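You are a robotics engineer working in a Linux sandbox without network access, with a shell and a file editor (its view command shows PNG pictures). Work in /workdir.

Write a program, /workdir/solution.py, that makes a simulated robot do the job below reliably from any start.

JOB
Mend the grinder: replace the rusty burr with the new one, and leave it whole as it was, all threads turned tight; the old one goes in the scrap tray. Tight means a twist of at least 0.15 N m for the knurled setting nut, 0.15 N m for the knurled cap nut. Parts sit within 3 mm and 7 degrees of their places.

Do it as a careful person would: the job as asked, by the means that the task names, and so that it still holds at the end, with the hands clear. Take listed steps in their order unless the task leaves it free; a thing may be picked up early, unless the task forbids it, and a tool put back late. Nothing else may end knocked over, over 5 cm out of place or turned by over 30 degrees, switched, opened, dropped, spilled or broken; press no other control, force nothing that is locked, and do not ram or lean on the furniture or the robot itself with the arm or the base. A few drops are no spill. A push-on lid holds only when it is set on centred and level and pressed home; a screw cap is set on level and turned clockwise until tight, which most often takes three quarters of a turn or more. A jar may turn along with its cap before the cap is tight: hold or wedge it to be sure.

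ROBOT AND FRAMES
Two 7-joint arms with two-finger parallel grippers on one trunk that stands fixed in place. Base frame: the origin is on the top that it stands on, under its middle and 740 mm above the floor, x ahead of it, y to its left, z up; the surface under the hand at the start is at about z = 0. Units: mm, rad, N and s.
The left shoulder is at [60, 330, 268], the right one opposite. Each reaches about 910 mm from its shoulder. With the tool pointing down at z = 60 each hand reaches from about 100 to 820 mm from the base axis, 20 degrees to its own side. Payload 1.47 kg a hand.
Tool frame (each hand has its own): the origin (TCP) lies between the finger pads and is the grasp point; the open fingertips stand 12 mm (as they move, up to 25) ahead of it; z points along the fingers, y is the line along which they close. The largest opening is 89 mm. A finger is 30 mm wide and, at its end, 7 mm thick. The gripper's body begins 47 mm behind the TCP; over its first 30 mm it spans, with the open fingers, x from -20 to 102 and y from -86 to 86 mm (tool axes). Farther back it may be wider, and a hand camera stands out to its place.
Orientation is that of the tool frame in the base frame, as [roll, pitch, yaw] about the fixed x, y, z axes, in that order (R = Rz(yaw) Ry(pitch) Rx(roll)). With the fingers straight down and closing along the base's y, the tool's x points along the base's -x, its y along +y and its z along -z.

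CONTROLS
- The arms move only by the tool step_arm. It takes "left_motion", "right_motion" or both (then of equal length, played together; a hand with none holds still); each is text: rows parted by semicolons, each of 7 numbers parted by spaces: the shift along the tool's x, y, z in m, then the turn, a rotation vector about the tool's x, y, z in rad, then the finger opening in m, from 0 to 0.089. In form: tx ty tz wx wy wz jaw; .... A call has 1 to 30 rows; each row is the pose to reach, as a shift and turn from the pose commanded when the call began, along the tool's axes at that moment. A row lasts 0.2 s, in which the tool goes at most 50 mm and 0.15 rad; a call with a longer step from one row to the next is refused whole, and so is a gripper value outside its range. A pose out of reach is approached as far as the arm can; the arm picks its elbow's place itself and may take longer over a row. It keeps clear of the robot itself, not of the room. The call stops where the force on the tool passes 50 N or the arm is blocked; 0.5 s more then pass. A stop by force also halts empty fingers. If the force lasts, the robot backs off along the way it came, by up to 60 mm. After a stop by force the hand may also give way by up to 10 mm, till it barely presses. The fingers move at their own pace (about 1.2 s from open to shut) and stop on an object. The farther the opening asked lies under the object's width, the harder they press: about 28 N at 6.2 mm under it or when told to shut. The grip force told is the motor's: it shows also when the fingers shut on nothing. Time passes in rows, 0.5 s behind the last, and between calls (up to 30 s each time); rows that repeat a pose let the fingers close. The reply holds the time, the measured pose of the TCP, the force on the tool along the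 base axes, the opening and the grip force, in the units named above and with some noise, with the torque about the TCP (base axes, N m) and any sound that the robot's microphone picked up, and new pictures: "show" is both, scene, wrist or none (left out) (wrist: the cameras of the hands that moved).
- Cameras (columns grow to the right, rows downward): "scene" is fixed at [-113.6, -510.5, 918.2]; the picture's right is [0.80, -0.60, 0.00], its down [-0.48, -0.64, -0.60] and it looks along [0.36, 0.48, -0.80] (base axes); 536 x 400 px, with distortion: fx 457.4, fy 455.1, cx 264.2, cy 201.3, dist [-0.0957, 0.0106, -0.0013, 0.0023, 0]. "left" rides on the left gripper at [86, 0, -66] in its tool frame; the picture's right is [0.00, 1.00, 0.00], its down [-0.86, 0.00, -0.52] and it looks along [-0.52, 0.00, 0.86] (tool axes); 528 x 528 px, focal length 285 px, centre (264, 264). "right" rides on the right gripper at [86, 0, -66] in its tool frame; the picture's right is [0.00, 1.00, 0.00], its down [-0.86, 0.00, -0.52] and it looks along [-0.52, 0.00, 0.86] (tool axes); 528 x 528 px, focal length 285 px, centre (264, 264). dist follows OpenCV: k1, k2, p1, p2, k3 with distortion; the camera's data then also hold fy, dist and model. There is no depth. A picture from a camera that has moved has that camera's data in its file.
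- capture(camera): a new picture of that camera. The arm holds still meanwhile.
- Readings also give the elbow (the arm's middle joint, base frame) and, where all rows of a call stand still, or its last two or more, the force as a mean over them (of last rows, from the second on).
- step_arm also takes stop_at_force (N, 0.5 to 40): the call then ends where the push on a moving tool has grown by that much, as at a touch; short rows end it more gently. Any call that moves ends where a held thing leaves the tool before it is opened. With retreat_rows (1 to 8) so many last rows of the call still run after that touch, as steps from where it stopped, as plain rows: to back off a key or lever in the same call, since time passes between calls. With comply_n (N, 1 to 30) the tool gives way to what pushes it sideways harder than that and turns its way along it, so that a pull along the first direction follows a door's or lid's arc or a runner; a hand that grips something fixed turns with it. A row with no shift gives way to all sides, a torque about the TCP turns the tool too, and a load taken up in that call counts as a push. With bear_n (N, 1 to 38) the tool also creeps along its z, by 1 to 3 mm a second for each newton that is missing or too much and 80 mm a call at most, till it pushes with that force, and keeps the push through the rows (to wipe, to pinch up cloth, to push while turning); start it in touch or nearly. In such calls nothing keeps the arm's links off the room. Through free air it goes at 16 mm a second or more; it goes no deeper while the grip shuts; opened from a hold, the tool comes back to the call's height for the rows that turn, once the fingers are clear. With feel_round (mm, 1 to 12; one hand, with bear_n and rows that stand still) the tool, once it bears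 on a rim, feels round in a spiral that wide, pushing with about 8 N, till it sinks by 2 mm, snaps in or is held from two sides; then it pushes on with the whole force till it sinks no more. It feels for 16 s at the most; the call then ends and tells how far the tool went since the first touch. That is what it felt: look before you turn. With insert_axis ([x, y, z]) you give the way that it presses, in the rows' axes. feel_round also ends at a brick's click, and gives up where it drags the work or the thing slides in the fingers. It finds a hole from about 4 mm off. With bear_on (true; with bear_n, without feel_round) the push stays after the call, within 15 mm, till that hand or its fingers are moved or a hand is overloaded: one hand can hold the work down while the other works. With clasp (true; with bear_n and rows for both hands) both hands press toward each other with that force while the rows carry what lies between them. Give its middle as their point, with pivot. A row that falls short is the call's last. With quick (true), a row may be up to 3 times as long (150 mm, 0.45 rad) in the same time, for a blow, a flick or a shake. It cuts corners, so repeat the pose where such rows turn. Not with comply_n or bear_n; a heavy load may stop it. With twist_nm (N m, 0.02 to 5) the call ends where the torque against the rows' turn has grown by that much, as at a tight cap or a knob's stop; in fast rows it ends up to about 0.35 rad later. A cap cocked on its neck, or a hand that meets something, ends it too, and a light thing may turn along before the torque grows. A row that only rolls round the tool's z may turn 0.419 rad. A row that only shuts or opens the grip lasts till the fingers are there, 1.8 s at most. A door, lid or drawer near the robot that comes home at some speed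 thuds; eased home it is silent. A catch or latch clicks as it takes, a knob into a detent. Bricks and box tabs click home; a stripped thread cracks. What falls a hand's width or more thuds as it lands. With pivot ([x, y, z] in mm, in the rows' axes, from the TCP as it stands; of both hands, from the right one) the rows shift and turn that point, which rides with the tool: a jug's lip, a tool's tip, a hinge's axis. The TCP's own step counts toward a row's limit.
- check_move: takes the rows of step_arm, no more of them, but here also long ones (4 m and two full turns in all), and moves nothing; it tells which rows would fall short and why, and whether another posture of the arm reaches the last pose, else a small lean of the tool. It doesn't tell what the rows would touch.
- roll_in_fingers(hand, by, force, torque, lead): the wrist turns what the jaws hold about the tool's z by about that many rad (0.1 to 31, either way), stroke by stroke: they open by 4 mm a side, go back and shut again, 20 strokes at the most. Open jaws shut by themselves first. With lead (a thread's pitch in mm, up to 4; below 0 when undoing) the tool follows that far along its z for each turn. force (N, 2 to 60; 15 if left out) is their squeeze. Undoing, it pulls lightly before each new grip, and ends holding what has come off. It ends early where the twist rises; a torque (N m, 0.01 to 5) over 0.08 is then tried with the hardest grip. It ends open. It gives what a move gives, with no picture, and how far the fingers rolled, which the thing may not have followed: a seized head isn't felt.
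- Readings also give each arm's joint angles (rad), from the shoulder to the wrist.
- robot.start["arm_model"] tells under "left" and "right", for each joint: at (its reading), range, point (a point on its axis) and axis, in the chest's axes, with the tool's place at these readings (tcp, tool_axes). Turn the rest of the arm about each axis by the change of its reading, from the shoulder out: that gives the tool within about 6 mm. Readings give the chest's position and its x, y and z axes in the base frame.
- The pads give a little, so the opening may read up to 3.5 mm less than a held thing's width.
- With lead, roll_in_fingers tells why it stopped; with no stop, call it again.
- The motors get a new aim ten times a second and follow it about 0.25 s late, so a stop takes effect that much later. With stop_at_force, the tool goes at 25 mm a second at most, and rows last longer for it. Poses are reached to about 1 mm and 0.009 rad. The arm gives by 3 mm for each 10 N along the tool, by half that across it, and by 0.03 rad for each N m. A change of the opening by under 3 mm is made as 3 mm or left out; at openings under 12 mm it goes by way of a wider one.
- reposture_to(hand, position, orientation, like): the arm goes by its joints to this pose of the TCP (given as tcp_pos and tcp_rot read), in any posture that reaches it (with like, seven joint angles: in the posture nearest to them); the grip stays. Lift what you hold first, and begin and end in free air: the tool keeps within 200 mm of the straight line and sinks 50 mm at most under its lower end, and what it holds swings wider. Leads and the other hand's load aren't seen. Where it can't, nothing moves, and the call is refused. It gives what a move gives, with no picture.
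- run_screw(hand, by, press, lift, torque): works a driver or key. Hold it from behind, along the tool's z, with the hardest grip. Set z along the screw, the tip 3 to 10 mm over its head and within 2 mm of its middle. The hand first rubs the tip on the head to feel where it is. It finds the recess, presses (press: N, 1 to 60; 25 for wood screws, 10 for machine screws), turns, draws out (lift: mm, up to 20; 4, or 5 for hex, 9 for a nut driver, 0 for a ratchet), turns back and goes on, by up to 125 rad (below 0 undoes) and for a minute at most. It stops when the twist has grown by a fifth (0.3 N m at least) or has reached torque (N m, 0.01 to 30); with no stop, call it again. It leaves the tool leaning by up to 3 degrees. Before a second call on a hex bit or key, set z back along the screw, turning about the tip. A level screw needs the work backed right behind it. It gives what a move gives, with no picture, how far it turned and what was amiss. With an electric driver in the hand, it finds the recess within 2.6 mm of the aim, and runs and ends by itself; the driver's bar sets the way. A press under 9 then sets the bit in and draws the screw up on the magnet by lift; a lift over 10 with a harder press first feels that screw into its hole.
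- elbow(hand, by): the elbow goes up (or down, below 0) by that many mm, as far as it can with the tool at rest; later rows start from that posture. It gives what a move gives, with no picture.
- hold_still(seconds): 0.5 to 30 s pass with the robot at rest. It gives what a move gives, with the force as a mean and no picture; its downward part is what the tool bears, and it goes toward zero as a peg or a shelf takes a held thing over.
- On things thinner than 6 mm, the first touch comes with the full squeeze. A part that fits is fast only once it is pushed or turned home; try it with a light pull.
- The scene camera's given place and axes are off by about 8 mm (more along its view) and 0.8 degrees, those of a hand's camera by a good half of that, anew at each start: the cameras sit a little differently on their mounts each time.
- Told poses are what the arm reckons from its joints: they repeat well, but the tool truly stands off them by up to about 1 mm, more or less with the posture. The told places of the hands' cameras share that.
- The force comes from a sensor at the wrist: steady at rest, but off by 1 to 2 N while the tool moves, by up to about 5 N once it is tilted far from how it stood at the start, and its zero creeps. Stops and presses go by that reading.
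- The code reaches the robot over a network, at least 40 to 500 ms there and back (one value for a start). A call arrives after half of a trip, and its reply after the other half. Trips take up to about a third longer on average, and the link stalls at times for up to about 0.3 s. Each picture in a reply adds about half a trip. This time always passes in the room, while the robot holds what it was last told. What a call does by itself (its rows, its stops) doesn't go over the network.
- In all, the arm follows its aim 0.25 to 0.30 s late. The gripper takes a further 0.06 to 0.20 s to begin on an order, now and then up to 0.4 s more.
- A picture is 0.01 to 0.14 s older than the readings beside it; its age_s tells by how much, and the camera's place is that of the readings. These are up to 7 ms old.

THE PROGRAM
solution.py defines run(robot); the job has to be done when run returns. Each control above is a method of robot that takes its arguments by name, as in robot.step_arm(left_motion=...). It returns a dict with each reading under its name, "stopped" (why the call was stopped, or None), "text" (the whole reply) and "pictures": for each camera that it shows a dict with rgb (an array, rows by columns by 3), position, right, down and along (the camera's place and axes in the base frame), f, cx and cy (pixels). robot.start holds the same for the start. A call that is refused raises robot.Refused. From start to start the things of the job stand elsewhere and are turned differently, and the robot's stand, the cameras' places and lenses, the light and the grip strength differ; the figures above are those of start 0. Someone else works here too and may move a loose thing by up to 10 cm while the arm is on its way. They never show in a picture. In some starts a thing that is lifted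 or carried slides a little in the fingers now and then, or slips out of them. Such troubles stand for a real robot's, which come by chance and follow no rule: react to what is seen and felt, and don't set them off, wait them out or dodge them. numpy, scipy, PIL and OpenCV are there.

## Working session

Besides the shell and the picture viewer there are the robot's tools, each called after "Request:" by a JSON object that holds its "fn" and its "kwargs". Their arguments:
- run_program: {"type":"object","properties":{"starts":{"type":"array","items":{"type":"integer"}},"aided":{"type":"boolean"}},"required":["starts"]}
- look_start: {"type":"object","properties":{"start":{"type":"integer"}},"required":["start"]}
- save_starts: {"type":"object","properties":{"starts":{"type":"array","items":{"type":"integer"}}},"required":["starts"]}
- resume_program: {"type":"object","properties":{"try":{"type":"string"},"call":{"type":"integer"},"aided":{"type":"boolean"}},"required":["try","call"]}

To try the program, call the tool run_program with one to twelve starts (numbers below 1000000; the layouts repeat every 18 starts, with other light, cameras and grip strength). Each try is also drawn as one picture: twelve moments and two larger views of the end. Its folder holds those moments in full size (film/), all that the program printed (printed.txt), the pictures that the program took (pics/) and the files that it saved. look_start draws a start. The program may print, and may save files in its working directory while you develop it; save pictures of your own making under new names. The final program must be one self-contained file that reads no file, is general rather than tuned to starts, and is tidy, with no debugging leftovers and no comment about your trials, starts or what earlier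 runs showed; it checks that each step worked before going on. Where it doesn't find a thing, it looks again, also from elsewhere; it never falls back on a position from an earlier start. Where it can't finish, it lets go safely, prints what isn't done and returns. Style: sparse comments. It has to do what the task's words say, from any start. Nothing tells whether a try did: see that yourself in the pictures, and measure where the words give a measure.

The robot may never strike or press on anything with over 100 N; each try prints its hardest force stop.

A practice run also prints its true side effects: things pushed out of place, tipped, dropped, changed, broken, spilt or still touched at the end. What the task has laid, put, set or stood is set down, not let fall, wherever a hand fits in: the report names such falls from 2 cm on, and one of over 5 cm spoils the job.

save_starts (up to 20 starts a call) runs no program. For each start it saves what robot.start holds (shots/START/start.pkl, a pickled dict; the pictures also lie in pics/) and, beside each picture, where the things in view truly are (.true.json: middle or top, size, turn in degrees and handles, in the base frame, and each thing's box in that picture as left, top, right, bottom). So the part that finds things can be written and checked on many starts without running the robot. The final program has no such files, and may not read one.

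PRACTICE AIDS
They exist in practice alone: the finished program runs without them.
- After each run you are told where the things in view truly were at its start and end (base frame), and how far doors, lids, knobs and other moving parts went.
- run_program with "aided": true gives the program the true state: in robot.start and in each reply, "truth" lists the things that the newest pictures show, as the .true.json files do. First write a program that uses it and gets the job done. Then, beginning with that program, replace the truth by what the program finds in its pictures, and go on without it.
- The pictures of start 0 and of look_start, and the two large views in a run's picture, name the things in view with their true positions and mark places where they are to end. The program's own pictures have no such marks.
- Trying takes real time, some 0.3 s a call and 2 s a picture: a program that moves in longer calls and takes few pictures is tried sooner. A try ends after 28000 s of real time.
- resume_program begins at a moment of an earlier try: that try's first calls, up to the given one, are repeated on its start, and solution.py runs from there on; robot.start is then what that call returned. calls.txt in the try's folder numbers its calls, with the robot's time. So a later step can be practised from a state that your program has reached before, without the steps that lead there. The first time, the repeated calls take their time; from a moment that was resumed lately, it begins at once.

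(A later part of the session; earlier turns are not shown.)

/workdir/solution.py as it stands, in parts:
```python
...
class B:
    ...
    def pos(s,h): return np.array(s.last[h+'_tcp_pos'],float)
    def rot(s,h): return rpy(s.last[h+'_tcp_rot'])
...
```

View /workdir/v/a.png

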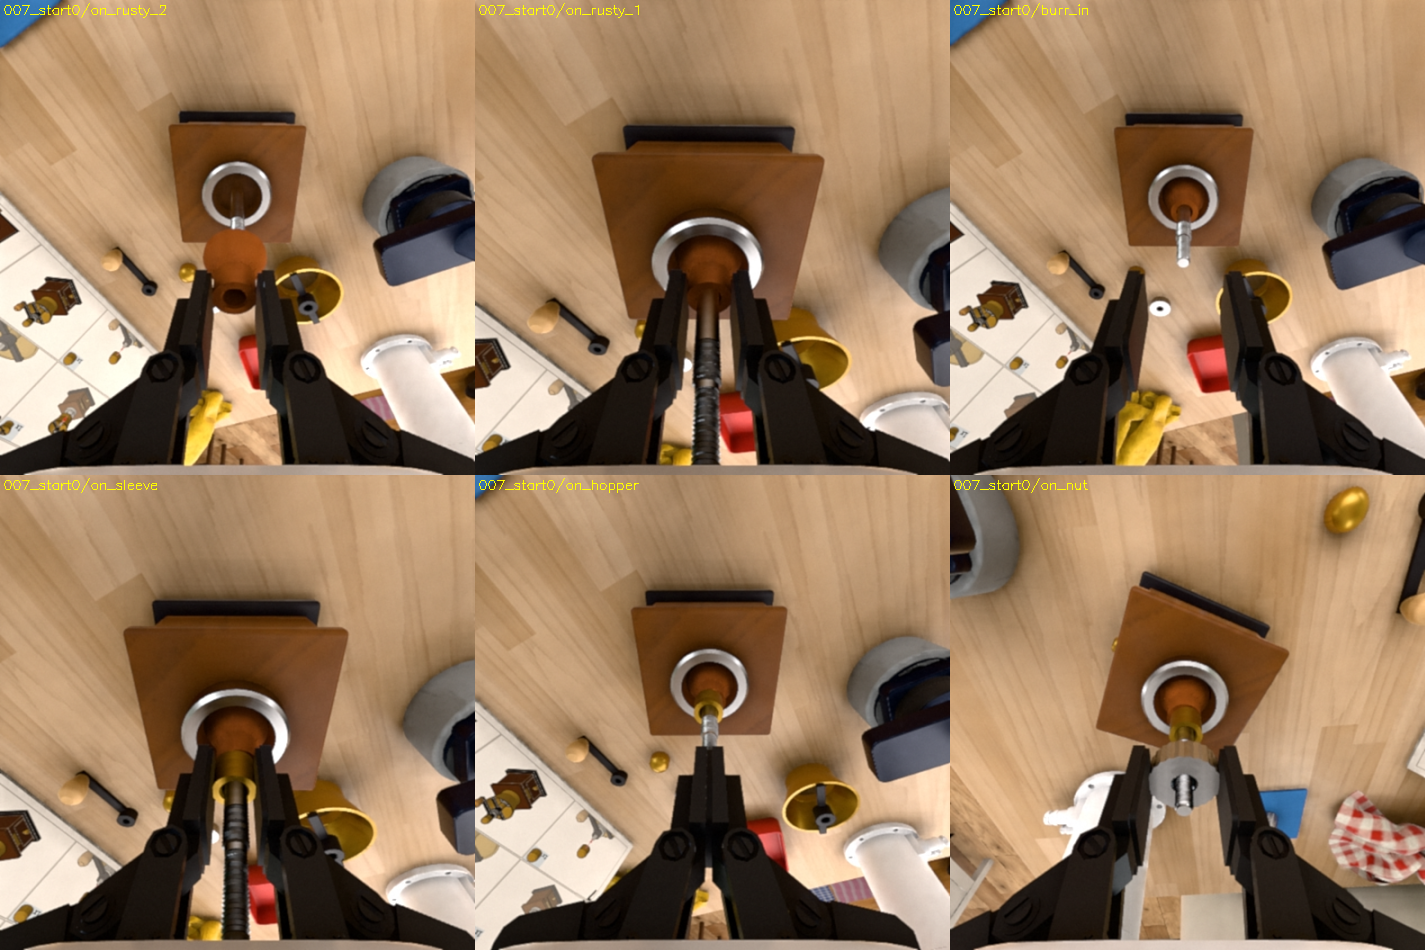

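```bash
cd /workdir; cat > dev/lib2.py <<'EOF'
import numpy as np, cv2, pickle, math
from scipy.spatial.transform import Rotation as Rot
np.set_printoptions(suppress=True,precision=2,linewidth=200)
def rpy(v): return Rot.from_euler('xyz', v).as_matrix()
def Rz(a): return Rot.from_rotvec([0,0,a]).as_matrix()
def Ry(a): return Rot.from_rotvec([0,a,0]).as_matrix()
def wrap(a): return (a+math.pi)%(2*math.pi)-math.pi
DOWN=np.diag([-1.,1,-1])
def down(yaw=0,pitch=0): return Rz(yaw)@Ry(pitch)@DOWN
def yawof(R): return math.atan2(-R[0,1],R[1,1])
TRUE={}
class Hand:
    n=0
    def __init__(s,robot,name):
        s.r=robot;s.name=name;s.side=1 if name=='left' else -1
        s.sh=np.array([60,330.*s.side]); s.read(robot.start); s.p,s.R=s.pos,s.rot; s.jaw=89
    def read(s,r):
        g=lambda k:r[s.name+'_'+k]
        s.pos=np.array(g('tcp_pos'));s.rot=rpy(g('tcp_rot'));s.q=np.array(g('joint angles'));s.open=g('opening');s.F=np.array(r.get(s.name+'_mean force',g('ft_force')));s.T=g('torque');s.t=r['clock']
    def bearing(s,p): return math.atan2(p[1]-s.sh[1],p[0]-s.sh[0])
    def natural(s,p): return s.bearing(p)+math.pi
    def twist(s,p,R): return wrap(yawof(R)-s.natural(p))
    def go(s,p=None,yaw=None,pitch=0,jaw=None,step=48,hold=0,**kw):
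        p=s.p if p is None else np.array(p,float)
        y0=yawof(s.R); t0=s.side*s.q[6]; t0+=wrap(s.twist(s.p,s.R)-t0)
        dy=0 if yaw is None else wrap(yaw-s.natural(p))-t0+wrap(s.bearing(p)-s.bearing(s.p))
        if jaw is not None: s.jaw=jaw
        if abs(dy)>1.0:
            n=int(abs(dy)/0.41)+1
            s.send([(np.zeros(3),[0,0,-dy*k/n]) for k in range(1,n+1)]); s.R=s.R@Rz(-dy); y0+=dy; dy=0
        R=down(y0+dy,pitch)
        d=s.R.T@(p-s.p); w=Rot.from_matrix(s.R.T@R).as_rotvec()
        n=max(1,int(np.ceil(max(np.linalg.norm(d)/step,np.linalg.norm(w)/0.14))))
        p0=s.p
        r=s.send([(d*min(1,k/n),w*min(1,k/n)) for k in range(1,n+1+hold)],**kw)
        e=s.pos-p
        print(s.name[0],np.round(p,1),'tw %.2f'%s.twist(p,R),'err',e,'ang %.3f'%Rot.from_matrix(R.T@s.rot).magnitude(),'q',s.q,'F',s.F,'o',s.open,(r['stopped'] or '')[:90],s.t)
        if r['stopped'] or np.linalg.norm(e)>4: s.p,s.R=s.pos,s.rot
        else: s.p=p+0.25*e; s.R=R@Rot.from_rotvec(0.25*Rot.from_matrix(R.T@s.rot).as_rotvec()).as_matrix()
        return r
    def send(s,rows,**kw):
        t=';'.join(' '.join('%.5f'%x for x in [*(np.array(d)/1000),*w,s.jaw/1000]) for d,w in rows)
        r=s.r.step_arm(**{s.name+'_motion':t},**kw); s.read(r); return r
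    def shot(s,name):
        r=s.r.capture(camera=s.name); p=r['pictures'][s.name]; Hand.n+=1
        for t in r.get('truth') or []: TRUE[t['name']]=t
        name='%02d_%s_%s'%(Hand.n,s.name[0],name)
        pickle.dump({'pic':{k:v for k,v in p.items() if k!='rgb'},'truth':dict(TRUE),'pos':s.pos,'rot':s.rot,'open':s.open,'hand':s.name},open(name+'.pkl','wb'))
        cv2.imwrite(name+'.png',p['rgb'][...,::-1]); return p
EOF
cat dev/lib2.py > solution.py; cat >> solution.py <<'EOF'
def run(robot):
    L,R=Hand(robot,'left'),Hand(robot,'right')
    for h in sorted((L,R),key=lambda h:abs(h.pos[1])):
        h.go([330,h.side*230,350],yaw=math.pi)
    for h in (L,R): h.shot('survey')
    C=lambda n:np.array(TRUE[n]['centre'][:2]+[0.])
    G=C('hand grinder')
    M,O=sorted((L,R),key=lambda h:-np.linalg.norm(G[:2]-h.sh))
    O.go([330,O.side*400,350])
    for tw,z in ((0,300),(1.9,250),(0,225),(-1.9,225)):
        M.go(G+[0,0,z],M.natural(G)+tw); M.shot('cal')
    M.go([330,M.side*330,330],math.pi)
    for tw,z in ((0,300),(1.57,250),(-1.57,225)):
        O.go(G+[0,0,z],O.natural(G)+tw); O.shot('cal')
    if O is L: L.go([330,330,330],math.pi)
    B=C('new burr')
    R.go(B+[0,0,230],R.natural(B),jaw=45); R.shot('burr_far')
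    for k in range(2):
        B=C('new burr')
        R.go(B+[0,0,100],R.natural(B)+0.8*k,jaw=45); R.shot('burr_near')
        t=TRUE['new burr']; print('   TRUE',t['centre'],t['tilt'])
        if t['tilt']>5: break
        B=C('new burr')
        R.go(B+[0,0,75]); R.go(B+[0,0,t['foot_top_z'][1]+15],step=5,stop_at_force=5); R.go(jaw=0)
        for p in (B+[0,0,90],B+[0,0,240],G+[0,0,240],B+[0,0,240],B+[0,0,66]):
            R.go(p); R.shot('held'); t=TRUE['new burr']; print('   INHAND',R.rot.T@(t['centre']-R.pos),t['tilt'],t['yaw'],R.open)
            if R.open<5: return
        R.go(B+[0,0,45],step=3,stop_at_force=2); R.go(jaw=45)
    R.go(B+[0,0,100]); R.shot('end')
EOF
```

```text
(no output)
```

Request:
{"fn": "run_program", "kwargs": {"starts": [17,5,11,16,13,8], "aided": true}}

```text
start 17: the program ran to its end; ended at 77 s after 67 calls; force stops 0; side effects: none; picture: runs/008_start17/film.png
truly, at the start (base frame, mm): hand grinder middle [256.0, -217.0, 91.0], turned -17.0 degrees; new burr middle [215.0, -428.0, 23.0], turned -90.0 degrees; spacer sleeve middle [256.0, -217.0, 122.0], turned -17.0 degrees; brass hopper middle [256.0, -217.0, 114.0], turned -17.0 degrees; grinder crank middle [291.0, -228.0, 175.0], turned -17.0 degrees; knurled setting nut middle [256.0, -217.0, 152.0], turned -17.0 degrees; knurled cap nut middle [256.0, -217.0, 180.0], turned -17.0 degrees; rusty burr middle [256.0, -217.0, 97.0], turned -17.0 degrees; mill scrap top [199.0, 133.0, 4.0], turned -106.0 degrees; leaflet middle [490.0, -109.0, 133.0], turned -95.0 degrees; hand grinder drawer middle [251.0, -233.0, 28.0], slid to 0.0 (shut 0.0, open 60.0); spares mat middle [215.0, -428.0, 3.0], turned -90.0 degrees
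truly, at the end (base frame, mm): hand grinder middle [256.0, -217.0, 91.0], turned -17.0 degrees; new burr middle [215.0, -427.0, 23.0], turned -91.0 degrees; spacer sleeve middle [256.0, -217.0, 122.0], turned -17.0 degrees; brass hopper middle [256.0, -217.0, 114.0], turned -17.0 degrees; grinder crank middle [291.0, -228.0, 175.0], turned -17.0 degrees; knurled setting nut middle [256.0, -217.0, 152.0], turned -17.0 degrees; knurled cap nut middle [256.0, -217.0, 180.0], turned -17.0 degrees; rusty burr middle [256.0, -217.0, 97.0], turned -17.0 degrees; spares mat middle [215.0, -428.0, 3.0], turned -90.0 degrees; hand grinder drawer middle [251.0, -233.0, 28.0], slid to 0.0 (shut 0.0, open 60.0); checked napkin middle [448.0, -504.0, 22.0], its own corners [[536.0, -447.0, 1.0], [475.0, -555.0, 1.0], [469.0, -580.0, 1.0], [341.0, -385.0, 1.0]], 26% lying open; yellow t-shirt middle [463.0, 241.0, 32.0], its own corners (two of the hem, then the upper outer ends) [[384.0, 237.0, 1.0], [456.0, 245.0, 1.0], [512.0, 143.0, 1.0], [408.0, 318.0, 1.0]], the middle of its top edge [547.0, 219.0, 5.0], 21% lying open; scrap tray middle [199.0, 133.0, 15.0], turned -106.0 degrees; leaflet middle [490.0, -109.0, 133.0], turned -95.0 degrees
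truly, parts that move: hand grinder drawer slides from 0 (shut) to 60 (open) mm: 0 at the start, 0 to 0 on the way, 0 at the end
003 q [ 0.05 -1.16 -0.98  3.15 -0.98  1.15  0.62] F [ 0.4 -0.4 -0.7] o 20.4  53.1
   INHAND [-1.02 -0.25 32.2 ] 0 -90.0 20.4
r [ 215. -428.   45.] tw 0.00 err [0.2 0.7 9.5] ang 0.002 q [ 0.05 -1.09 -1.03  3.16 -1.04  1.09  0.62] F [-0.3  0.   0.9] o 20.4 stopped in row 6 (right hand): the force on the tool changed by as much as was asked; the  55.1
r [ 215.2 -427.3   54.5] tw -0.00 err [0. 0. 0.] ang 0.002 q [ 0.05 -1.09 -1.03  3.16 -1.04  1.08  0.62] F [ 0.  -0.2  0.2] o 44.8  56.4
r [ 215. -427.  100.] tw 0.80 err [ 0.3 -0.2  0. ] ang 0.003 q [ 0.15 -1.37 -0.92  3.09 -0.91  1.4  -0.13] F [-0.1 -0.2  0. ] o 44.8  58.4
   TRUE [215.0, -427.0, 23.0] 0
r [ 215. -427.   75.] tw 0.80 err [-0.4  0.   0.1] ang 0.004 q [ 0.13 -1.31 -1.04  3.13 -1.03  1.32 -0.12] F [ 0.2 -0.3  0.3] o 44.8  59.4
r [ 215. -427.   55.] tw 0.80 err [ 0.1 -0.1 -0.1] ang 0.007 q [ 0.14 -1.22 -1.14  3.15 -1.14  1.23 -0.1 ] F [ 0.2 -0.2  0.2] o 44.8  61.0
r [ 215. -427.   55.] tw 0.80 err [-0.03 -0.08  0.02] ang 0.002 q [ 0.13 -1.23 -1.14  3.15 -1.14  1.23 -0.1 ] F [ 0.  -0.4  0.7] o 20.4  63.1
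r [ 215. -427.   90.] tw 0.80 err [-0.9  0.3 -1.3] ang 0.004 q [ 0.14 -1.35 -0.96  3.11 -0.96  1.37 -0.12] F [ 0.  -0.4 -1.1] o 20.4  64.0
   INHAND [-0.04  0.25 31.7 ] 0 -91.0 20.4
r [ 215. -427.  240.] tw 0.80 err [-0.1  0.3 -0.4] ang 0.003 q [ 0.35 -1.36 -0.53  2.74 -0.52  1.71 -0.09] F [ 0.  -0.1 -0.8] o 20.4  65.5
   INHAND [ 0.09  0.3  31.6 ] 0 -91.0 20.4
r [ 256. -217.  240.] tw -0.28 err [ 0.2 -1.1  0.8] ang 0.002 q [ 0.65 -0.92 -0.1   2.71 -0.08  1.35  0.37] F [ 0.  -0.2 -0.8] o 20.4  68.1
   INHAND [-0.11 -0.16 31.8 ] 0 -91.0 20.4
r [ 215. -427.  240.] tw 0.80 err [-0.4 -0.3  0.1] ang 0.002 q [ 0.35 -1.36 -0.53  2.74 -0.52  1.71 -0.09] F [ 0.1  0.  -1.3] o 20.4  70.6
   INHAND [ 0.52 -0.21 31.1 ] 0 -91.0 20.4
r [ 215. -427.   66.] tw 0.80 err [ 0.4 -0.1  0.2] ang 0.002 q [ 0.14 -1.27 -1.08  3.13 -1.08  1.28 -0.11] F [-0.1 -0.2 -0.6] o 20.4  72.9
   INHAND [-0.3  -0.21 32.2 ] 0 -91.0 20.4
r [ 215. -427.   45.] tw 0.80 err [-0.3 -0.3  9.8] ang 0.002 q [ 0.13 -1.23 -1.14  3.15 -1.14  1.23 -0.1 ] F [-0.2 -0.2  1.1] o 20.4 stopped in row 6 (right hand): the force on the tool changed by as much as was asked; the  74.9
r [ 214.7 -427.3   54.8] tw 0.80 err [ 0.   0.  -0.1] ang 0.002 q [ 0.13 -1.23 -1.14  3.15 -1.14  1.23 -0.1 ] F [ 0.1 -0.2  0.3] o 44.4  76.2
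r [ 215. -427.  100.] tw 0.80 err [-0.4 -0.4  0.1] ang 0.009 q [ 0.14 -1.37 -0.91  3.1  -0.91  1.4  -0.14] F [-0.3 -0.2  0.2] o 44.4  77.2

start 5: the program ran to its end; ended at 95 s after 68 calls; force stops 0; side effects: none; picture: runs/008_start5/film.png
truly, at the start (base frame, mm): hand grinder middle [352.0, 159.0, 91.0], turned -72.0 degrees; new burr middle [265.0, -178.0, 23.0], turned -90.0 degrees; spacer sleeve middle [352.0, 159.0, 122.0], turned -72.0 degrees; brass hopper middle [352.0, 159.0, 114.0], turned -72.0 degrees; grinder crank middle [364.0, 124.0, 175.0], turned -72.0 degrees; knurled setting nut middle [352.0, 159.0, 152.0], turned -72.0 degrees; knurled cap nut middle [352.0, 159.0, 180.0], turned -72.0 degrees; rusty burr middle [352.0, 159.0, 97.0], turned -72.0 degrees; mill scrap top [256.0, 375.0, 4.0], turned -71.0 degrees; scrap tray middle [256.0, 375.0, 15.0], turned -71.0 degrees; leaflet middle [548.0, 82.0, 133.0], turned -88.0 degrees; hand grinder drawer middle [336.0, 154.0, 28.0], slid to 0.0 (shut 0.0, open 60.0); yellow t-shirt middle [513.0, 491.0, 32.0], its own corners (two of the hem, then the upper outer ends) [[434.0, 487.0, 1.0], [506.0, 495.0, 1.0], [562.0, 393.0, 1.0], [459.0, 568.0, 1.0]], the middle of its top edge [597.0, 469.0, 5.0], 21% lying open
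truly, at the end (base frame, mm): hand grinder middle [352.0, 159.0, 91.0], turned -72.0 degrees; new burr middle [266.0, -179.0, 23.0], turned -85.0 degrees; spacer sleeve middle [352.0, 159.0, 122.0], turned -72.0 degrees; brass hopper middle [352.0, 159.0, 114.0], turned -72.0 degrees; grinder crank middle [364.0, 124.0, 175.0], turned -72.0 degrees; knurled setting nut middle [352.0, 159.0, 152.0], turned -72.0 degrees; knurled cap nut middle [352.0, 159.0, 180.0], turned -72.0 degrees; rusty burr middle [352.0, 159.0, 97.0], turned -72.0 degrees; mill scrap top [256.0, 375.0, 4.0], turned -71.0 degrees; spares mat middle [265.0, -178.0, 3.0], turned -90.0 degrees; checked napkin middle [498.0, -254.0, 22.0], its own corners [[587.0, -197.0, 1.0], [525.0, -305.0, 1.0], [519.0, -330.0, 1.0], [391.0, -135.0, 1.0]], 26% lying open; scrap tray middle [256.0, 375.0, 15.0], turned -71.0 degrees; hand grinder drawer middle [336.0, 154.0, 28.0], slid to 0.0 (shut 0.0, open 60.0); leaflet middle [548.0, 82.0, 133.0], turned -88.0 degrees; yellow t-shirt middle [513.0, 491.0, 32.0], its own corners (two of the hem, then the upper outer ends) [[434.0, 487.0, 1.0], [506.0, 495.0, 1.0], [562.0, 393.0, 1.0], [459.0, 568.0, 1.0]], the middle of its top edge [597.0, 469.0, 5.0], 21% lying open
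truly, parts that move: hand grinder drawer slides from 0 (shut) to 60 (open) mm: 0 at the start, 0 to 0 on the way, 0 at the end
ang 0.002 q [ 1.55 -0.76 -1.11  2.92 -0.93  0.88  0.65] F [ 0.3  0.  -0.7] o 20.9  65.5
   INHAND [-1.09  1.14 32.9 ] 0 -90.0 20.9
r [ 265. -178.   45.] tw -0.00 err [ 0.2  0.4 10.2] ang 0.002 q [ 1.58 -0.71 -1.16  2.92 -0.96  0.81  0.67] F [-0.1 -0.2  0.6] o 20.9 stopped in row 6 (right hand): the force on the tool changed by as much as was asked; the  68.0
r [ 265.2 -177.6   55.2] tw -0.00 err [ 0.   0.  -0.1] ang 0.002 q [ 1.58 -0.71 -1.16  2.92 -0.96  0.81  0.67] F [0.2 0.1 0.1] o 44.9  69.6
r [ 265. -179.  100.] tw 0.80 err [ 0.2 -0.2  0.3] ang 0.006 q [ 1.59 -0.99 -1.06  2.88 -0.94  1.13 -0.1 ] F [0.4 0.  0. ] o 44.9  71.6
   TRUE [265.0, -179.0, 23.0] 0
r [ 265. -179.   75.] tw 0.80 err [ 0.2 -0.4 -0.1] ang 0.004 q [ 1.62 -0.91 -1.16  2.9  -1.01  1.03 -0.08] F [ 0.2 -0.3  0.3] o 44.9  73.1
r [ 265. -179.   55.] tw 0.80 err [-0.2 -0.1 -0.5] ang 0.004 q [ 1.67 -0.85 -1.26  2.91 -1.09  0.95 -0.04] F [ 0.2 -0.4  0.1] o 44.9  74.8
r [ 265.  -179.    54.9] tw 0.80 err [-0.15  0.03 -0.27] ang 0.004 q [ 1.66 -0.85 -1.26  2.91 -1.09  0.95 -0.04] F [ 0.2 -0.3  0.2] o 20.9  76.6
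r [ 265. -179.   90.] tw 0.80 err [-0.6 -0.3  0. ] ang 0.004 q [ 1.6  -0.96 -1.1   2.89 -0.97  1.1  -0.09] F [ 0.4 -0.5 -1.2] o 20.9  77.6
   INHAND [ 0.44  0.44 32.  ] 0 -90.0 20.9
r [ 265. -179.  240.] tw 0.80 err [0.1 0.1 0. ] ang 0.002 q [ 1.62 -1.1  -0.69  2.61 -0.61  1.53 -0.15] F [ 0.4 -0.2 -1.1] o 20.9  79.7
   INHAND [ 0.85 -0.17 31.  ] 1 -90.0 20.9
r [352. 159. 240.] tw 0.40 err [ 1.4 -0.9  0.5] ang 0.004 q [ 1.53  0.39 -0.62  1.58  0.24  1.25 -0.56] F [ 0.2 -0.2 -0.9] o 20.9  83.8
   INHAND [ 0.81 -0.4  31.5 ] 1 -90.0 20.9
r [ 265. -179.  240.] tw 0.80 err [-0.1 -0.2 -0.5] ang 0.002 q [ 1.33 -0.93 -0.53  2.63 -0.42  1.39 -0.36] F [ 0.7 -0.1 -1. ] o 20.5  86.9
   INHAND [ 1.2  -0.01 30.5 ] 1 -85.0 20.5
r [ 265. -179.   66.] tw 0.80 err [-0.2 -1.   1. ] ang 0.005 q [ 1.31 -0.58 -0.85  2.95 -0.67  0.72 -0.34] F [ 0.  -0.4 -0.7] o 20.5  88.9
   INHAND [ 1.06  1.17 32.  ] 1 -85.0 20.5
r [ 265. -179.   45.] tw 0.80 err [ 0.2 -0.5  9.5] ang 0.005 q [ 1.33 -0.51 -0.88  2.96 -0.68  0.64 -0.35] F [ 0.2 -0.3  0.4] o 20.5 stopped in row 7 (right hand): the force on the tool changed by as much as was asked; the  91.5
r [ 265.2 -179.5   54.5] tw 0.80 err [-0.1  0.   0. ] ang 0.005 q [ 1.33 -0.51 -0.87  2.96 -0.68  0.64 -0.33] F [ 0.1  0.  -0.2] o 44.9  93.9
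r [ 265. -179.  100.] tw 0.80 err [0.1 0.6 0.2] ang 0.008 q [ 1.28 -0.71 -0.74  2.92 -0.62  0.88 -0.34] F [0.9 0.  0. ] o 44.9  94.9

start 11: the program ran to its end; ended at 76 s after 69 calls; force stops 0; side effects: none; picture: runs/008_start11/film.png
truly, at the start (base frame, mm): hand grinder middle [159.0, 29.0, 91.0], turned -59.0 degrees; new burr middle [265.0, -228.0, 23.0], turned -90.0 degrees; brass hopper middle [159.0, 29.0, 114.0], turned -59.0 degrees; grinder crank middle [178.0, -3.0, 175.0], turned -59.0 degrees; knurled setting nut middle [159.0, 29.0, 152.0], turned -59.0 degrees; knurled cap nut middle [159.0, 29.0, 180.0], turned -59.0 degrees; rusty burr middle [159.0, 29.0, 97.0], turned -59.0 degrees; mill scrap top [236.0, 322.0, 4.0], turned -73.0 degrees; leaflet middle [524.0, 38.0, 133.0], turned -88.0 degrees; hand grinder drawer middle [144.0, 20.0, 28.0], slid to 0.0 (shut 0.0, open 60.0); scrap tray middle [236.0, 322.0, 15.0], turned -73.0 degrees; yellow t-shirt middle [513.0, 441.0, 32.0], its own corners (two of the hem, then the upper outer ends) [[434.0, 437.0, 1.0], [506.0, 445.0, 1.0], [562.0, 343.0, 1.0], [458.0, 518.0, 1.0]], the middle of its top edge [597.0, 419.0, 5.0], 21% lying open; spares mat middle [265.0, -228.0, 3.0], turned -90.0 degrees
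truly, at the end (base frame, mm): hand grinder middle [159.0, 29.0, 91.0], turned -59.0 degrees; new burr middle [267.0, -228.0, 23.0], turned -86.0 degrees; spacer sleeve middle [159.0, 29.0, 122.0], turned -59.0 degrees; brass hopper middle [159.0, 29.0, 114.0], turned -59.0 degrees; grinder crank middle [185.0, 2.0, 176.0], turned -46.0 degrees; knurled setting nut middle [159.0, 29.0, 153.0], turned -46.0 degrees; knurled cap nut middle [159.0, 29.0, 180.0], turned -46.0 degrees; rusty burr middle [159.0, 29.0, 97.0], turned -59.0 degrees; mill scrap top [236.0, 322.0, 4.0], turned -73.0 degrees; spares mat middle [265.0, -228.0, 3.0], turned -90.0 degrees; checked napkin middle [498.0, -304.0, 22.0], its own corners [[587.0, -246.0, 1.0], [525.0, -355.0, 1.0], [519.0, -380.0, 1.0], [391.0, -185.0, 1.0]], 26% lying open; hand grinder drawer middle [144.0, 20.0, 28.0], slid to 0.0 (shut 0.0, open 60.0); scrap tray middle [236.0, 322.0, 15.0], turned -73.0 degrees; leaflet middle [524.0, 38.0, 133.0], turned -88.0 degrees; yellow t-shirt middle [513.0, 441.0, 32.0], its own corners (two of the hem, then the upper outer ends) [[434.0, 437.0, 1.0], [506.0, 445.0, 1.0], [562.0, 343.0, 1.0], [458.0, 518.0, 1.0]], the middle of its top edge [597.0, 419.0, 5.0], 21% lying open
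truly, parts that move: hand grinder drawer slides from 0 (shut) to 60 (open) mm: 0 at the start, 0 to 0 on the way, 0 at the end
  -0.1] ang 0.003 q [ 0.57 -0.56 -0.16  3.06 -0.14  0.63  0.09] F [-0.1 -0.1 -0.8] o 19.2  54.5
   INHAND [ 0.18  0.09 30.9 ] 0 -86.0 19.2
r [ 265. -228.   45.] tw -0.00 err [0.8 0.3 9.5] ang 0.003 q [ 0.57 -0.5  -0.16  3.08 -0.14  0.56  0.09] F [-0.3 -0.2  0.7] o 19.2 stopped in row 6 (right hand): the force on the tool changed by as much as was asked; the  56.4
r [ 265.8 -227.7   54.5] tw -0.00 err [-0.7 -0.1 -0.1] ang 0.005 q [ 0.57 -0.51 -0.16  3.09 -0.14  0.56  0.09] F [0.1 0.  0.2] o 44.8  58.4
r [ 266. -228.  100.] tw 0.80 err [-0.8 -0.1 -0.3] ang 0.003 q [ 0.7  -0.72 -0.3   3.02 -0.27  0.84 -0.61] F [0. 0. 0.] o 44.8  60.2
   TRUE [266.0, -228.0, 23.0] 0
r [ 266. -228.   75.] tw 0.80 err [-0.1  0.2 -0.1] ang 0.004 q [ 0.7  -0.61 -0.32  3.05 -0.28  0.7  -0.61] F [ 0.2  0.  -0.1] o 44.8  61.1
r [ 266. -228.   55.] tw 0.80 err [ 0.  -0.2 -0.1] ang 0.005 q [ 0.69 -0.52 -0.33  3.07 -0.3   0.58 -0.6 ] F [ 0.  -0.1  0.1] o 44.8  62.5
r [ 266. -228.   55.] tw 0.80 err [-0.2  -0.15 -0.18] ang 0.004 q [ 0.69 -0.52 -0.33  3.08 -0.3   0.58 -0.6 ] F [-0.3 -0.1  0.2] o 19.6  63.8
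r [ 266. -228.   90.] tw 0.80 err [-0.5 -0.4  0.1] ang 0.004 q [ 0.69 -0.69 -0.3   3.04 -0.28  0.78 -0.61] F [ 0.3 -0.1 -0.6] o 19.6  64.5
   INHAND [ 0.47  0.24 32.1 ] 0 -86.0 19.6
r [ 266. -228.  240.] tw 0.80 err [-0.5 -0.2 -0.6] ang 0.004 q [ 0.74 -0.93 -0.21  2.71 -0.18  1.35 -0.6 ] F [ 0.   0.1 -1. ] o 19.6  66.0
   INHAND [ 0.34  0.3  31.4 ] 0 -86.0 19.6
r [159.  29. 240.] tw -0.04 err [-1.   0.2 -0.7] ang 0.004 q [ 0.97 -0.35  0.3   2.35  0.11  1.13 -0.05] F [-0.2 -0.1 -0.7] o 19.6  68.0
   INHAND [-0.25 -0.05 31.3 ] 0 -86.0 19.6
r [ 266. -228.  240.] tw 0.80 err [0.9 0.9 0.5] ang 0.006 q [ 0.75 -0.92 -0.22  2.69 -0.17  1.36 -0.61] F [ 0.  -0.1 -0.9] o 19.6  70.7
   INHAND [ 0.22  0.21 31.5 ] 1 -86.0 19.6
r [ 266. -228.   66.] tw 0.80 err [0.5 0.4 1. ] ang 0.004 q [ 0.7  -0.57 -0.33  3.06 -0.28  0.65 -0.61] F [-0.2 -0.2 -0.8] o 19.6  72.3
   INHAND [-0.2   0.71 32.  ] 0 -86.0 19.6
r [ 266. -228.   45.] tw 0.80 err [0.8 0.3 9.7] ang 0.003 q [ 0.69 -0.51 -0.33  3.07 -0.29  0.57 -0.61] F [-0.1 -0.2  0.8] o 19.6 stopped in row 6 (right hand): the force on the tool changed by as much as was asked; the  74.3
r [ 266.8 -227.7   54.7] tw 0.80 err [ 0.  -0.1  0. ] ang 0.003 q [ 0.69 -0.51 -0.33  3.07 -0.29  0.57 -0.61] F [-0.1 -0.1  0.2] o 44.8  75.6
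r [ 266. -228.  100.] tw 0.80 err [-0.8 -0.1 -0.1] ang 0.002 q [ 0.69 -0.72 -0.3   3.02 -0.26  0.83 -0.61] F [-0.2  0.1 -0.1] o 44.8  76.4

start 16: the program ran to its end; ended at 76 s after 67 calls; force stops 0; side effects: none; picture: runs/008_start16/film.png
truly, at the start (base frame, mm): hand grinder middle [225.0, -205.0, 91.0], turned -65.0 degrees; new burr middle [265.0, -378.0, 23.0], turned -90.0 degrees; spacer sleeve middle [225.0, -205.0, 122.0], turned -65.0 degrees; brass hopper middle [225.0, -205.0, 114.0], turned -65.0 degrees; grinder crank middle [241.0, -239.0, 175.0], turned -65.0 degrees; knurled setting nut middle [225.0, -205.0, 152.0], turned -65.0 degrees; knurled cap nut middle [225.0, -205.0, 180.0], turned -65.0 degrees; rusty burr middle [225.0, -205.0, 97.0], turned -65.0 degrees; mill scrap top [245.0, 178.0, 4.0], turned -105.0 degrees; leaflet middle [521.0, -92.0, 133.0], turned -90.0 degrees; hand grinder drawer middle [210.0, -212.0, 28.0], slid to 0.0 (shut 0.0, open 60.0); spares mat middle [265.0, -378.0, 3.0], turned -90.0 degrees; scrap tray middle [245.0, 178.0, 15.0], turned -105.0 degrees; checked napkin middle [498.0, -454.0, 22.0], its own corners [[586.0, -397.0, 1.0], [525.0, -505.0, 1.0], [519.0, -530.0, 1.0], [391.0, -335.0, 1.0]], 26% lying open
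truly, at the end (base frame, mm): hand grinder middle [225.0, -205.0, 91.0], turned -65.0 degrees; new burr middle [267.0, -378.0, 23.0], turned -80.0 degrees; spacer sleeve middle [225.0, -205.0, 122.0], turned -65.0 degrees; brass hopper middle [225.0, -205.0, 114.0], turned -65.0 degrees; grinder crank middle [247.0, -235.0, 176.0], turned -54.0 degrees; knurled setting nut middle [225.0, -205.0, 153.0], turned -54.0 degrees; knurled cap nut middle [225.0, -205.0, 180.0], turned -54.0 degrees; rusty burr middle [225.0, -205.0, 97.0], turned -65.0 degrees; mill scrap top [245.0, 178.0, 4.0], turned -105.0 degrees; spares mat middle [265.0, -378.0, 3.0], turned -90.0 degrees; hand grinder drawer middle [210.0, -212.0, 28.0], slid to 0.0 (shut 0.0, open 60.0); checked napkin middle [498.0, -454.0, 22.0], its own corners [[586.0, -397.0, 1.0], [525.0, -505.0, 1.0], [519.0, -530.0, 1.0], [391.0, -335.0, 1.0]], 26% lying open; yellow t-shirt middle [513.0, 291.0, 32.0], its own corners (two of the hem, then the upper outer ends) [[434.0, 287.0, 1.0], [506.0, 295.0, 1.0], [562.0, 193.0, 1.0], [458.0, 368.0, 1.0]], the middle of its top edge [597.0, 269.0, 5.0], 21% lying open; scrap tray middle [245.0, 178.0, 15.0], turned -105.0 degrees; leaflet middle [521.0, -92.0, 133.0], turned -90.0 degrees
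truly, parts that move: hand grinder drawer slides from 0 (shut) to 60 (open) mm: 0 at the start, 0 to 0 on the way, 0 at the end
 q [-0.17 -0.68 -0.09  3.13 -0.09  0.69  0.06] F [-0.6  0.2 -1.1] o 19.6  54.2
   INHAND [ 0.47  0.1  31.3 ] 4 -82.0 19.6
r [ 265. -378.   45.] tw 0.00 err [ 0.5 -0.1 10.1] ang 0.002 q [-0.17 -0.61 -0.1   3.14 -0.1   0.61  0.06] F [-0.1  0.  -0.9] o 19.6 stopped in row 6 (right hand): the force on the tool changed by as much as was asked; the  56.2
r [ 265.5 -378.1   55.1] tw -0.00 err [ 0.1 -0.1  0. ] ang 0.002 q [-0.17 -0.61 -0.1   3.14 -0.1   0.61  0.06] F [ 0.   0.  -0.1] o 44.8  57.6
r [ 265. -378.  100.] tw 0.80 err [-0.1  0.1  0.8] ang 0.003 q [-0.04 -0.84 -0.26  3.08 -0.24  0.9  -0.63] F [-0.2  0.  -0.3] o 44.8  59.6
   TRUE [266.0, -378.0, 23.0] 0
r [ 266. -378.   75.] tw 0.80 err [-0.1  0.   0.4] ang 0.001 q [-0.04 -0.72 -0.27  3.11 -0.26  0.75 -0.62] F [-0.4 -0.2  0. ] o 44.8  60.5
r [ 266. -378.   55.] tw 0.80 err [-0.4 -0.1  0. ] ang 0.003 q [-0.05 -0.62 -0.28  3.13 -0.28  0.63 -0.62] F [-0.4 -0.2 -0.1] o 44.8  62.1
r [ 265.9 -378.    55. ] tw 0.80 err [0.   0.02 0.1 ] ang 0.003 q [-0.05 -0.62 -0.28  3.13 -0.28  0.63 -0.62] F [ 0.  -0.2  0. ] o 19.6  63.6
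r [ 266. -378.   90.] tw 0.80 err [-0.5 -0.4  0.1] ang 0.003 q [-0.04 -0.79 -0.26  3.09 -0.25  0.84 -0.63] F [-0.3 -0.2 -0.8] o 19.6  65.2
   INHAND [ 0.73 -0.05 32.1 ] 0 -81.0 19.6
r [ 266. -378.  240.] tw 0.80 err [-0.1  0.2 -0.8] ang 0.004 q [ 0.01 -1.   -0.17  2.74 -0.15  1.4  -0.63] F [ 0.   0.5 -1.4] o 19.6  66.7
   INHAND [ 0.1   0.27 32.2 ] 0 -81.0 19.6
r [ 225. -205.  240.] tw -0.08 err [-0.1 -0.2 -0.6] ang 0.004 q [ 0.25 -1.05  0.28  2.74  0.24  1.44 -0.21] F [ 0.  -0.2 -1.3] o 19.6  68.3
   INHAND [ 0.32 -0.17 32.4 ] 0 -80.0 19.6
r [ 266. -378.  240.] tw 0.80 err [-0.1 -0.2  0.2] ang 0.004 q [ 0.02 -1.   -0.18  2.74 -0.16  1.4  -0.62] F [-0.4  0.  -1.1] o 19.6  70.0
   INHAND [ 0.32 -0.13 32.2 ] 0 -81.0 19.6
r [ 266. -378.   66.] tw 0.80 err [-0.1  0.6 -0.1] ang 0.003 q [-0.04 -0.68 -0.29  3.12 -0.29  0.7  -0.61] F [-0.6  0.1 -1.2] o 19.6  71.5
   INHAND [ 1.21  0.21 31.9 ] 0 -81.0 19.6
r [ 266. -378.   45.] tw 0.80 err [ 1.   0.6 10. ] ang 0.001 q [-0.04 -0.61 -0.3   3.13 -0.3   0.62 -0.61] F [-0.5  0.1  0.2] o 19.6 stopped in row 6 (right hand): the force on the tool changed by as much as was asked; the  73.4
r [ 267.  -377.4   55. ] tw 0.80 err [0. 0. 0.] ang 0.002 q [-0.04 -0.61 -0.3   3.13 -0.3   0.62 -0.61] F [-0.5  0.  -0.2] o 44.8  74.8
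r [ 266. -378.  100.] tw 0.80 err [-0.9 -0.6  0.4] ang 0.004 q [-0.03 -0.84 -0.27  3.08 -0.26  0.9  -0.62] F [-0.2 -0.5 -0.1] o 44.8  75.6

start 13: the program ran to its end; ended at 86 s after 69 calls; force stops 0; side effects: none; picture: runs/008_start13/film.png
truly, at the start (base frame, mm): hand grinder middle [177.0, 126.0, 91.0], turned -34.0 degrees; new burr middle [215.0, -178.0, 23.0], turned -90.0 degrees; spacer sleeve middle [177.0, 126.0, 122.0], turned -34.0 degrees; brass hopper middle [177.0, 126.0, 114.0], turned -34.0 degrees; grinder crank middle [208.0, 105.0, 175.0], turned -34.0 degrees; knurled setting nut middle [177.0, 126.0, 152.0], turned -34.0 degrees; knurled cap nut middle [177.0, 126.0, 180.0], turned -34.0 degrees; rusty burr middle [177.0, 126.0, 97.0], turned -34.0 degrees; mill scrap top [210.0, 431.0, 4.0], turned -87.0 degrees; leaflet middle [509.0, 352.0, 753.0], turned -90.0 degrees; leaflet middle [471.0, 110.0, 133.0], turned -80.0 degrees; scrap tray middle [210.0, 431.0, 15.0], turned -87.0 degrees; hand grinder drawer middle [168.0, 112.0, 28.0], slid to 0.0 (shut 0.0, open 60.0)
truly, at the end (base frame, mm): hand grinder middle [177.0, 126.0, 91.0], turned -34.0 degrees; new burr middle [215.0, -178.0, 23.0], turned -90.0 degrees; spacer sleeve middle [177.0, 126.0, 122.0], turned -34.0 degrees; brass hopper middle [177.0, 126.0, 114.0], turned -34.0 degrees; grinder crank middle [208.0, 105.0, 175.0], turned -34.0 degrees; knurled setting nut middle [177.0, 126.0, 152.0], turned -34.0 degrees; knurled cap nut middle [177.0, 126.0, 180.0], turned -34.0 degrees; rusty burr middle [177.0, 126.0, 97.0], turned -34.0 degrees; mill scrap top [210.0, 431.0, 4.0], turned -87.0 degrees; spares mat middle [215.0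, -178.0, 3.0], turned -90.0 degrees; checked napkin middle [448.0, -254.0, 22.0], its own corners [[537.0, -196.0, 1.0], [475.0, -305.0, 1.0], [469.0, -330.0, 1.0], [341.0, -135.0, 1.0]], 26% lying open; hand grinder drawer middle [168.0, 112.0, 28.0], slid to 0.0 (shut 0.0, open 60.0); scrap tray middle [210.0, 431.0, 15.0], turned -87.0 degrees; leaflet middle [471.0, 110.0, 133.0], turned -80.0 degrees; yellow t-shirt middle [463.0, 491.0, 32.0], its own corners (two of the hem, then the upper outer ends) [[384.0, 487.0, 1.0], [456.0, 495.0, 1.0], [512.0, 393.0, 1.0], [408.0, 568.0, 1.0]], the middle of its top edge [547.0, 469.0, 5.0], 21% lying open; leaflet middle [509.0, 352.0, 753.0], turned -90.0 degrees
truly, parts that move: hand grinder drawer slides from 0 (shut) to 60 (open) mm: 0 at the start, 0 to 0 on the way, 0 at the end
[ 1.09 -0.67 -0.46  3.09 -0.44  0.71  0.29] F [-0.3 -0.3 -1.3] o 20.7  60.8
   INHAND [-0.42 -0.01 31.6 ] 0 -90.0 20.7
r [ 215. -178.   45.] tw -0.00 err [0.8 1.1 9.3] ang 0.001 q [ 1.09 -0.59 -0.47  3.1  -0.45  0.63  0.29] F [ 0.1 -0.5  0.6] o 20.7 stopped in row 7 (right hand): the force on the tool changed by as much as was asked; the  63.0
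r [ 215.8 -176.9   54.3] tw -0.00 err [-0.1  0.  -0.1] ang 0.001 q [ 1.09 -0.59 -0.47  3.1  -0.45  0.63  0.29] F [ 0.  -0.2 -0.1] o 45.3  64.3
r [ 215. -178.  100.] tw 0.80 err [-0.7 -1.  -1. ] ang 0.005 q [ 1.22 -0.87 -0.58  3.05 -0.54  0.95 -0.42] F [ 0.  -0.3 -0.1] o 45.3  67.1
   TRUE [215.0, -177.0, 23.0] 0
r [ 215. -177.   75.] tw 0.80 err [-0.9  0.  -0.4] ang 0.003 q [ 1.22 -0.75 -0.62  3.08 -0.58  0.81 -0.41] F [ 0.  -0.2 -0.1] o 45.3  68.3
r [ 215. -177.   55.] tw 0.80 err [-1.  -1.  -0.5] ang 0.004 q [ 1.22 -0.65 -0.65  3.1  -0.61  0.68 -0.41] F [-0.2 -0.3 -0.1] o 45.3  69.7
r [ 214.8 -177.2   54.9] tw 0.80 err [-0.35  0.45 -0.08] ang 0.004 q [ 1.22 -0.64 -0.65  3.09 -0.61  0.68 -0.41] F [-0.6 -0.4  0.4] o 20.7  71.2
r [ 215. -177.   90.] tw 0.80 err [ 0.3 -0.5  0. ] ang 0.004 q [ 1.21 -0.82 -0.58  3.06 -0.54  0.89 -0.42] F [ 0.1  0.1 -0.8] o 20.7  72.1
   INHAND [-0.63 -0.28 32.  ] 0 -90.0 20.7
r [ 215. -177.  240.] tw 0.80 err [-1.1  0.3 -0.7] ang 0.002 q [ 1.31 -1.04 -0.38  2.72 -0.33  1.44 -0.42] F [ 0.  -0.1 -0.9] o 20.7  73.8
   INHAND [-0.3   0.12 31.3 ] 0 -90.0 20.7
r [177. 126. 240.] tw 0.26 err [-0.1 -0.3 -0.4] ang 0.003 q [ 1.57 -0.01 -0.25  2.01 -0.    1.13 -0.25] F [-0.2 -0.1 -1.1] o 20.7  76.9
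   INHAND [-0.76  0.05 31.6 ] 0 -90.0 20.7
r [ 215. -177.  240.] tw 0.80 err [ 0.5 -0.2  0.4] ang 0.003 q [ 1.32 -1.04 -0.38  2.71 -0.33  1.45 -0.42] F [ 0.2  0.  -0.9] o 20.7  79.4
   INHAND [-0.73 -0.48 32.4 ] 0 -90.0 20.7
r [ 215. -177.   66.] tw 0.80 err [ 0.2 -0.5  0.6] ang 0.002 q [ 1.23 -0.71 -0.65  3.08 -0.61  0.76 -0.4 ] F [ 0.  -0.2 -0.8] o 20.7  81.3
   INHAND [-0.44 -0.18 31.6 ] 0 -90.0 20.7
r [ 215. -177.   45.] tw 0.80 err [ 0.6 -0.1  9.9] ang 0.003 q [ 1.23 -0.64 -0.67  3.09 -0.63  0.68 -0.39] F [-0.1 -0.3  0.5] o 20.7 stopped in row 6 (right hand): the force on the tool changed by as much as was asked; the  83.4
r [ 215.6 -177.1   54.9] tw 0.80 err [ 0.   0.  -0.1] ang 0.003 q [ 1.23 -0.64 -0.67  3.09 -0.63  0.68 -0.39] F [ 0.1 -0.2 -0.1] o 45.3  84.9
r [ 215. -177.  100.] tw 0.80 err [-0.2 -0.4 -0.6] ang 0.004 q [ 1.23 -0.86 -0.57  3.04 -0.54  0.95 -0.41] F [ 0.  -0.2 -0.2] o 45.3  85.8

start 8: the program ran to its end; ended at 66 s after 58 calls; force stops 0; side effects: none; picture: runs/008_start8/film.png
truly, at the start (base frame, mm): hand grinder middle [194.0, -77.0, 91.0], turned -84.0 degrees; new burr middle [215.0, -428.0, 23.0], turned -90.0 degrees; spacer sleeve middle [194.0, -77.0, 122.0], turned -84.0 degrees; brass hopper middle [194.0, -77.0, 114.0], turned -84.0 degrees; grinder crank middle [198.0, -115.0, 175.0], turned -84.0 degrees; knurled setting nut middle [194.0, -77.0, 152.0], turned -84.0 degrees; knurled cap nut middle [194.0, -77.0, 180.0], turned -84.0 degrees; rusty burr middle [194.0, -77.0, 97.0], turned -84.0 degrees; mill scrap top [207.0, 147.0, 4.0], turned -98.0 degrees; leaflet middle [495.0, -148.0, 133.0], turned -92.0 degrees; hand grinder drawer middle [177.0, -79.0, 28.0], slid to 0.0 (shut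 0.0, open 60.0); scrap tray middle [207.0, 147.0, 15.0], turned -98.0 degrees; yellow t-shirt middle [463.0, 241.0, 32.0], its own corners (two of the hem, then the upper outer ends) [[384.0, 237.0, 1.0], [456.0, 245.0, 1.0], [512.0, 143.0, 1.0], [408.0, 318.0, 1.0]], the middle of its top edge [547.0, 219.0, 5.0], 21% lying open; leaflet middle [509.0, 102.0, 753.0], turned -90.0 degrees; spares mat middle [215.0, -428.0, 3.0], turned -90.0 degrees; checked napkin middle [448.0, -504.0, 22.0], its own corners [[536.0, -447.0, 1.0], [475.0, -555.0, 1.0], [469.0, -580.0, 1.0], [341.0, -385.0, 1.0]], 26% lying open
truly, at the end (base frame, mm): hand grinder middle [194.0, -77.0, 91.0], turned -84.0 degrees; new burr middle [233.0, -444.0, 23.0], turned -99.0 degrees; spacer sleeve middle [194.0, -77.0, 122.0], turned -84.0 degrees; brass hopper middle [194.0, -77.0, 114.0], turned -84.0 degrees; grinder crank middle [209.0, -111.0, 176.0], turned -66.0 degrees; knurled setting nut middle [194.0, -77.0, 153.0], turned -66.0 degrees; knurled cap nut middle [194.0, -77.0, 180.0], turned -66.0 degrees; rusty burr middle [194.0, -77.0, 97.0], turned -84.0 degrees; mill scrap top [207.0, 147.0, 4.0], turned -98.0 degrees; spares mat middle [215.0, -428.0, 3.0], turned -90.0 degrees; checked napkin middle [448.0, -504.0, 22.0], its own corners [[536.0, -447.0, 1.0], [475.0, -555.0, 1.0], [469.0, -580.0, 1.0], [341.0, -385.0, 1.0]], 26% lying open; yellow t-shirt middle [463.0, 241.0, 32.0], its own corners (two of the hem, then the upper outer ends) [[384.0, 237.0, 1.0], [456.0, 245.0, 1.0], [512.0, 143.0, 1.0], [408.0, 318.0, 1.0]], the middle of its top edge [547.0, 219.0, 5.0], 21% lying open; hand grinder drawer middle [177.0, -79.0, 28.0], slid to 0.0 (shut 0.0, open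 60.0); leaflet middle [495.0, -148.0, 133.0], turned -92.0 degrees; scrap tray middle [207.0, 147.0, 15.0], turned -98.0 degrees
truly, parts that move: hand grinder drawer slides from 0 (shut) to 60 (open) mm: 0 at the start, 0 to 0 on the way, 0 at the end
[0.2 0.  0.3] o 45.2  44.2
r [ 215.1 -428.2   55. ] tw 0.00 err [ 0.4  -0.43 -0.08] ang 0.002 q [ 0.04 -1.09 -1.02  3.16 -1.03  1.08  0.62] F [0.5 0.3 0.5] o 20.5  45.8
r [ 215. -428.   90.] tw 0.00 err [ 0.1 -0.2 -0.3] ang 0.004 q [ 0.04 -1.24 -0.86  3.12 -0.86  1.25  0.59] F [ 0.2  0.  -0.6] o 20.5  46.7
   INHAND [-0.32 -0.13 31.7 ] 0 -90.0 20.5
r [ 215. -428.  240.] tw 0.00 err [-0.2  0.7 -0.3] ang 0.002 q [ 0.24 -1.31 -0.48  2.75 -0.47  1.66  0.62] F [ 0.1  0.1 -0.8] o 20.5  48.3
   INHAND [-0.84  0.12 31.7 ] 0 -90.0 20.5
r [194. -77. 240.] tw -1.65 err [ 1.2 -0.2  1.7] ang 0.010 q [ 0.55 -0.73  0.44  2.56  0.29  1.28  1.36] F [ 2.4 -4.6  5.2] o 19.8  50.7
   INHAND [ 8.05  0.34 28.77] 37 -104.0 19.8
r [ 215. -428.  240.] tw 0.00 err [-0.3  0.5 -1.2] ang 0.003 q [ 0.24 -1.31 -0.48  2.76 -0.47  1.66  0.62] F [-0.1  0.2 -0.5] o 19.8  53.1
   INHAND [ 7.79  0.43 28.78] 37 -104.0 19.8
r [ 215. -428.   66.] tw 0.00 err [-0.5  0.9 -0.8] ang 0.004 q [ 0.04 -1.15 -0.97  3.15 -0.98  1.15  0.62] F [ 0.1  0.4 -0.9] o 19.8  54.7
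   INHAND [ 7.69 -0.16 29.17] 37 -104.0 19.8
r [ 215. -428.   45.] tw 0.00 err [-0.9 -0.6 13.8] ang 0.004 q [ 0.17 -1.32 -1.18  3.13 -1.17  1.33  0.73] F [-0.5 -0.2  1.3] o 19.4 stopped in row 4 (right hand): the force on the tool changed by as much as was asked; the  56.7
r [ 214.1 -428.6   58.8] tw 0.01 err [ 1.   0.9 -0.2] ang 0.004 q [ 0.18 -1.32 -1.18  3.13 -1.17  1.32  0.73] F [ 0.  -0.1  0.3] o 44.8  58.1
r [ 221. -431.  100.] tw 0.80 err [ 0.2 -0.1  0.3] ang 0.008 q [ 0.3  -1.51 -1.04  3.05 -1.04  1.55 -0.01] F [ 0.  -0.1  0.3] o 44.8  60.0
   TRUE [232.0, -440.0, 23.0] 0
r [ 232. -440.   75.] tw 0.81 err [-0.1  1.  -0.4] ang 0.006 q [ 0.35 -1.4  -1.19  3.04 -1.18  1.45  0.02] F [ 0.2 -0.2  0.5] o 44.8  61.1
r [ 232. -440.   55.] tw 0.81 err [ 0.1  0.  -0.5] ang 0.005 q [ 0.35 -1.37 -1.31  3.05 -1.29  1.4   0.03] F [ 0.  -0.1  0.3] o 44.8  62.6
r [ 232.  -440.    54.9] tw 0.81 err [0.17 0.3  0.12] ang 0.004 q [ 0.35 -1.38 -1.31  3.05 -1.29  1.4   0.02] F [-0.1 -0.3  0.6] o 19.4  64.0
r [ 232. -440.   90.] tw 0.81 err [-0.1  0.8  0.4] ang 0.004 q [ 0.35 -1.44 -1.12  3.02 -1.11  1.49  0.01] F [-0.1  0.   0.4] o 19.4  64.8
   INHAND [-0.25  5.03 67.39] 0 -99.0 19.4
r [ 232. -440.  240.] tw 0.81 err [   0.2    0.7 -139.9] ang 0.005 q [ 0.36 -1.45 -1.07  3.01 -1.06  1.51  0.01] F [0.1 0.  0.1] o 0.0 stopped in row 1 (right hand): the held thing left the tool; the commanded pose is now the 65.6
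   INHAND [-0.7   4.79 77.1 ] 0 -99.0 0.0
```

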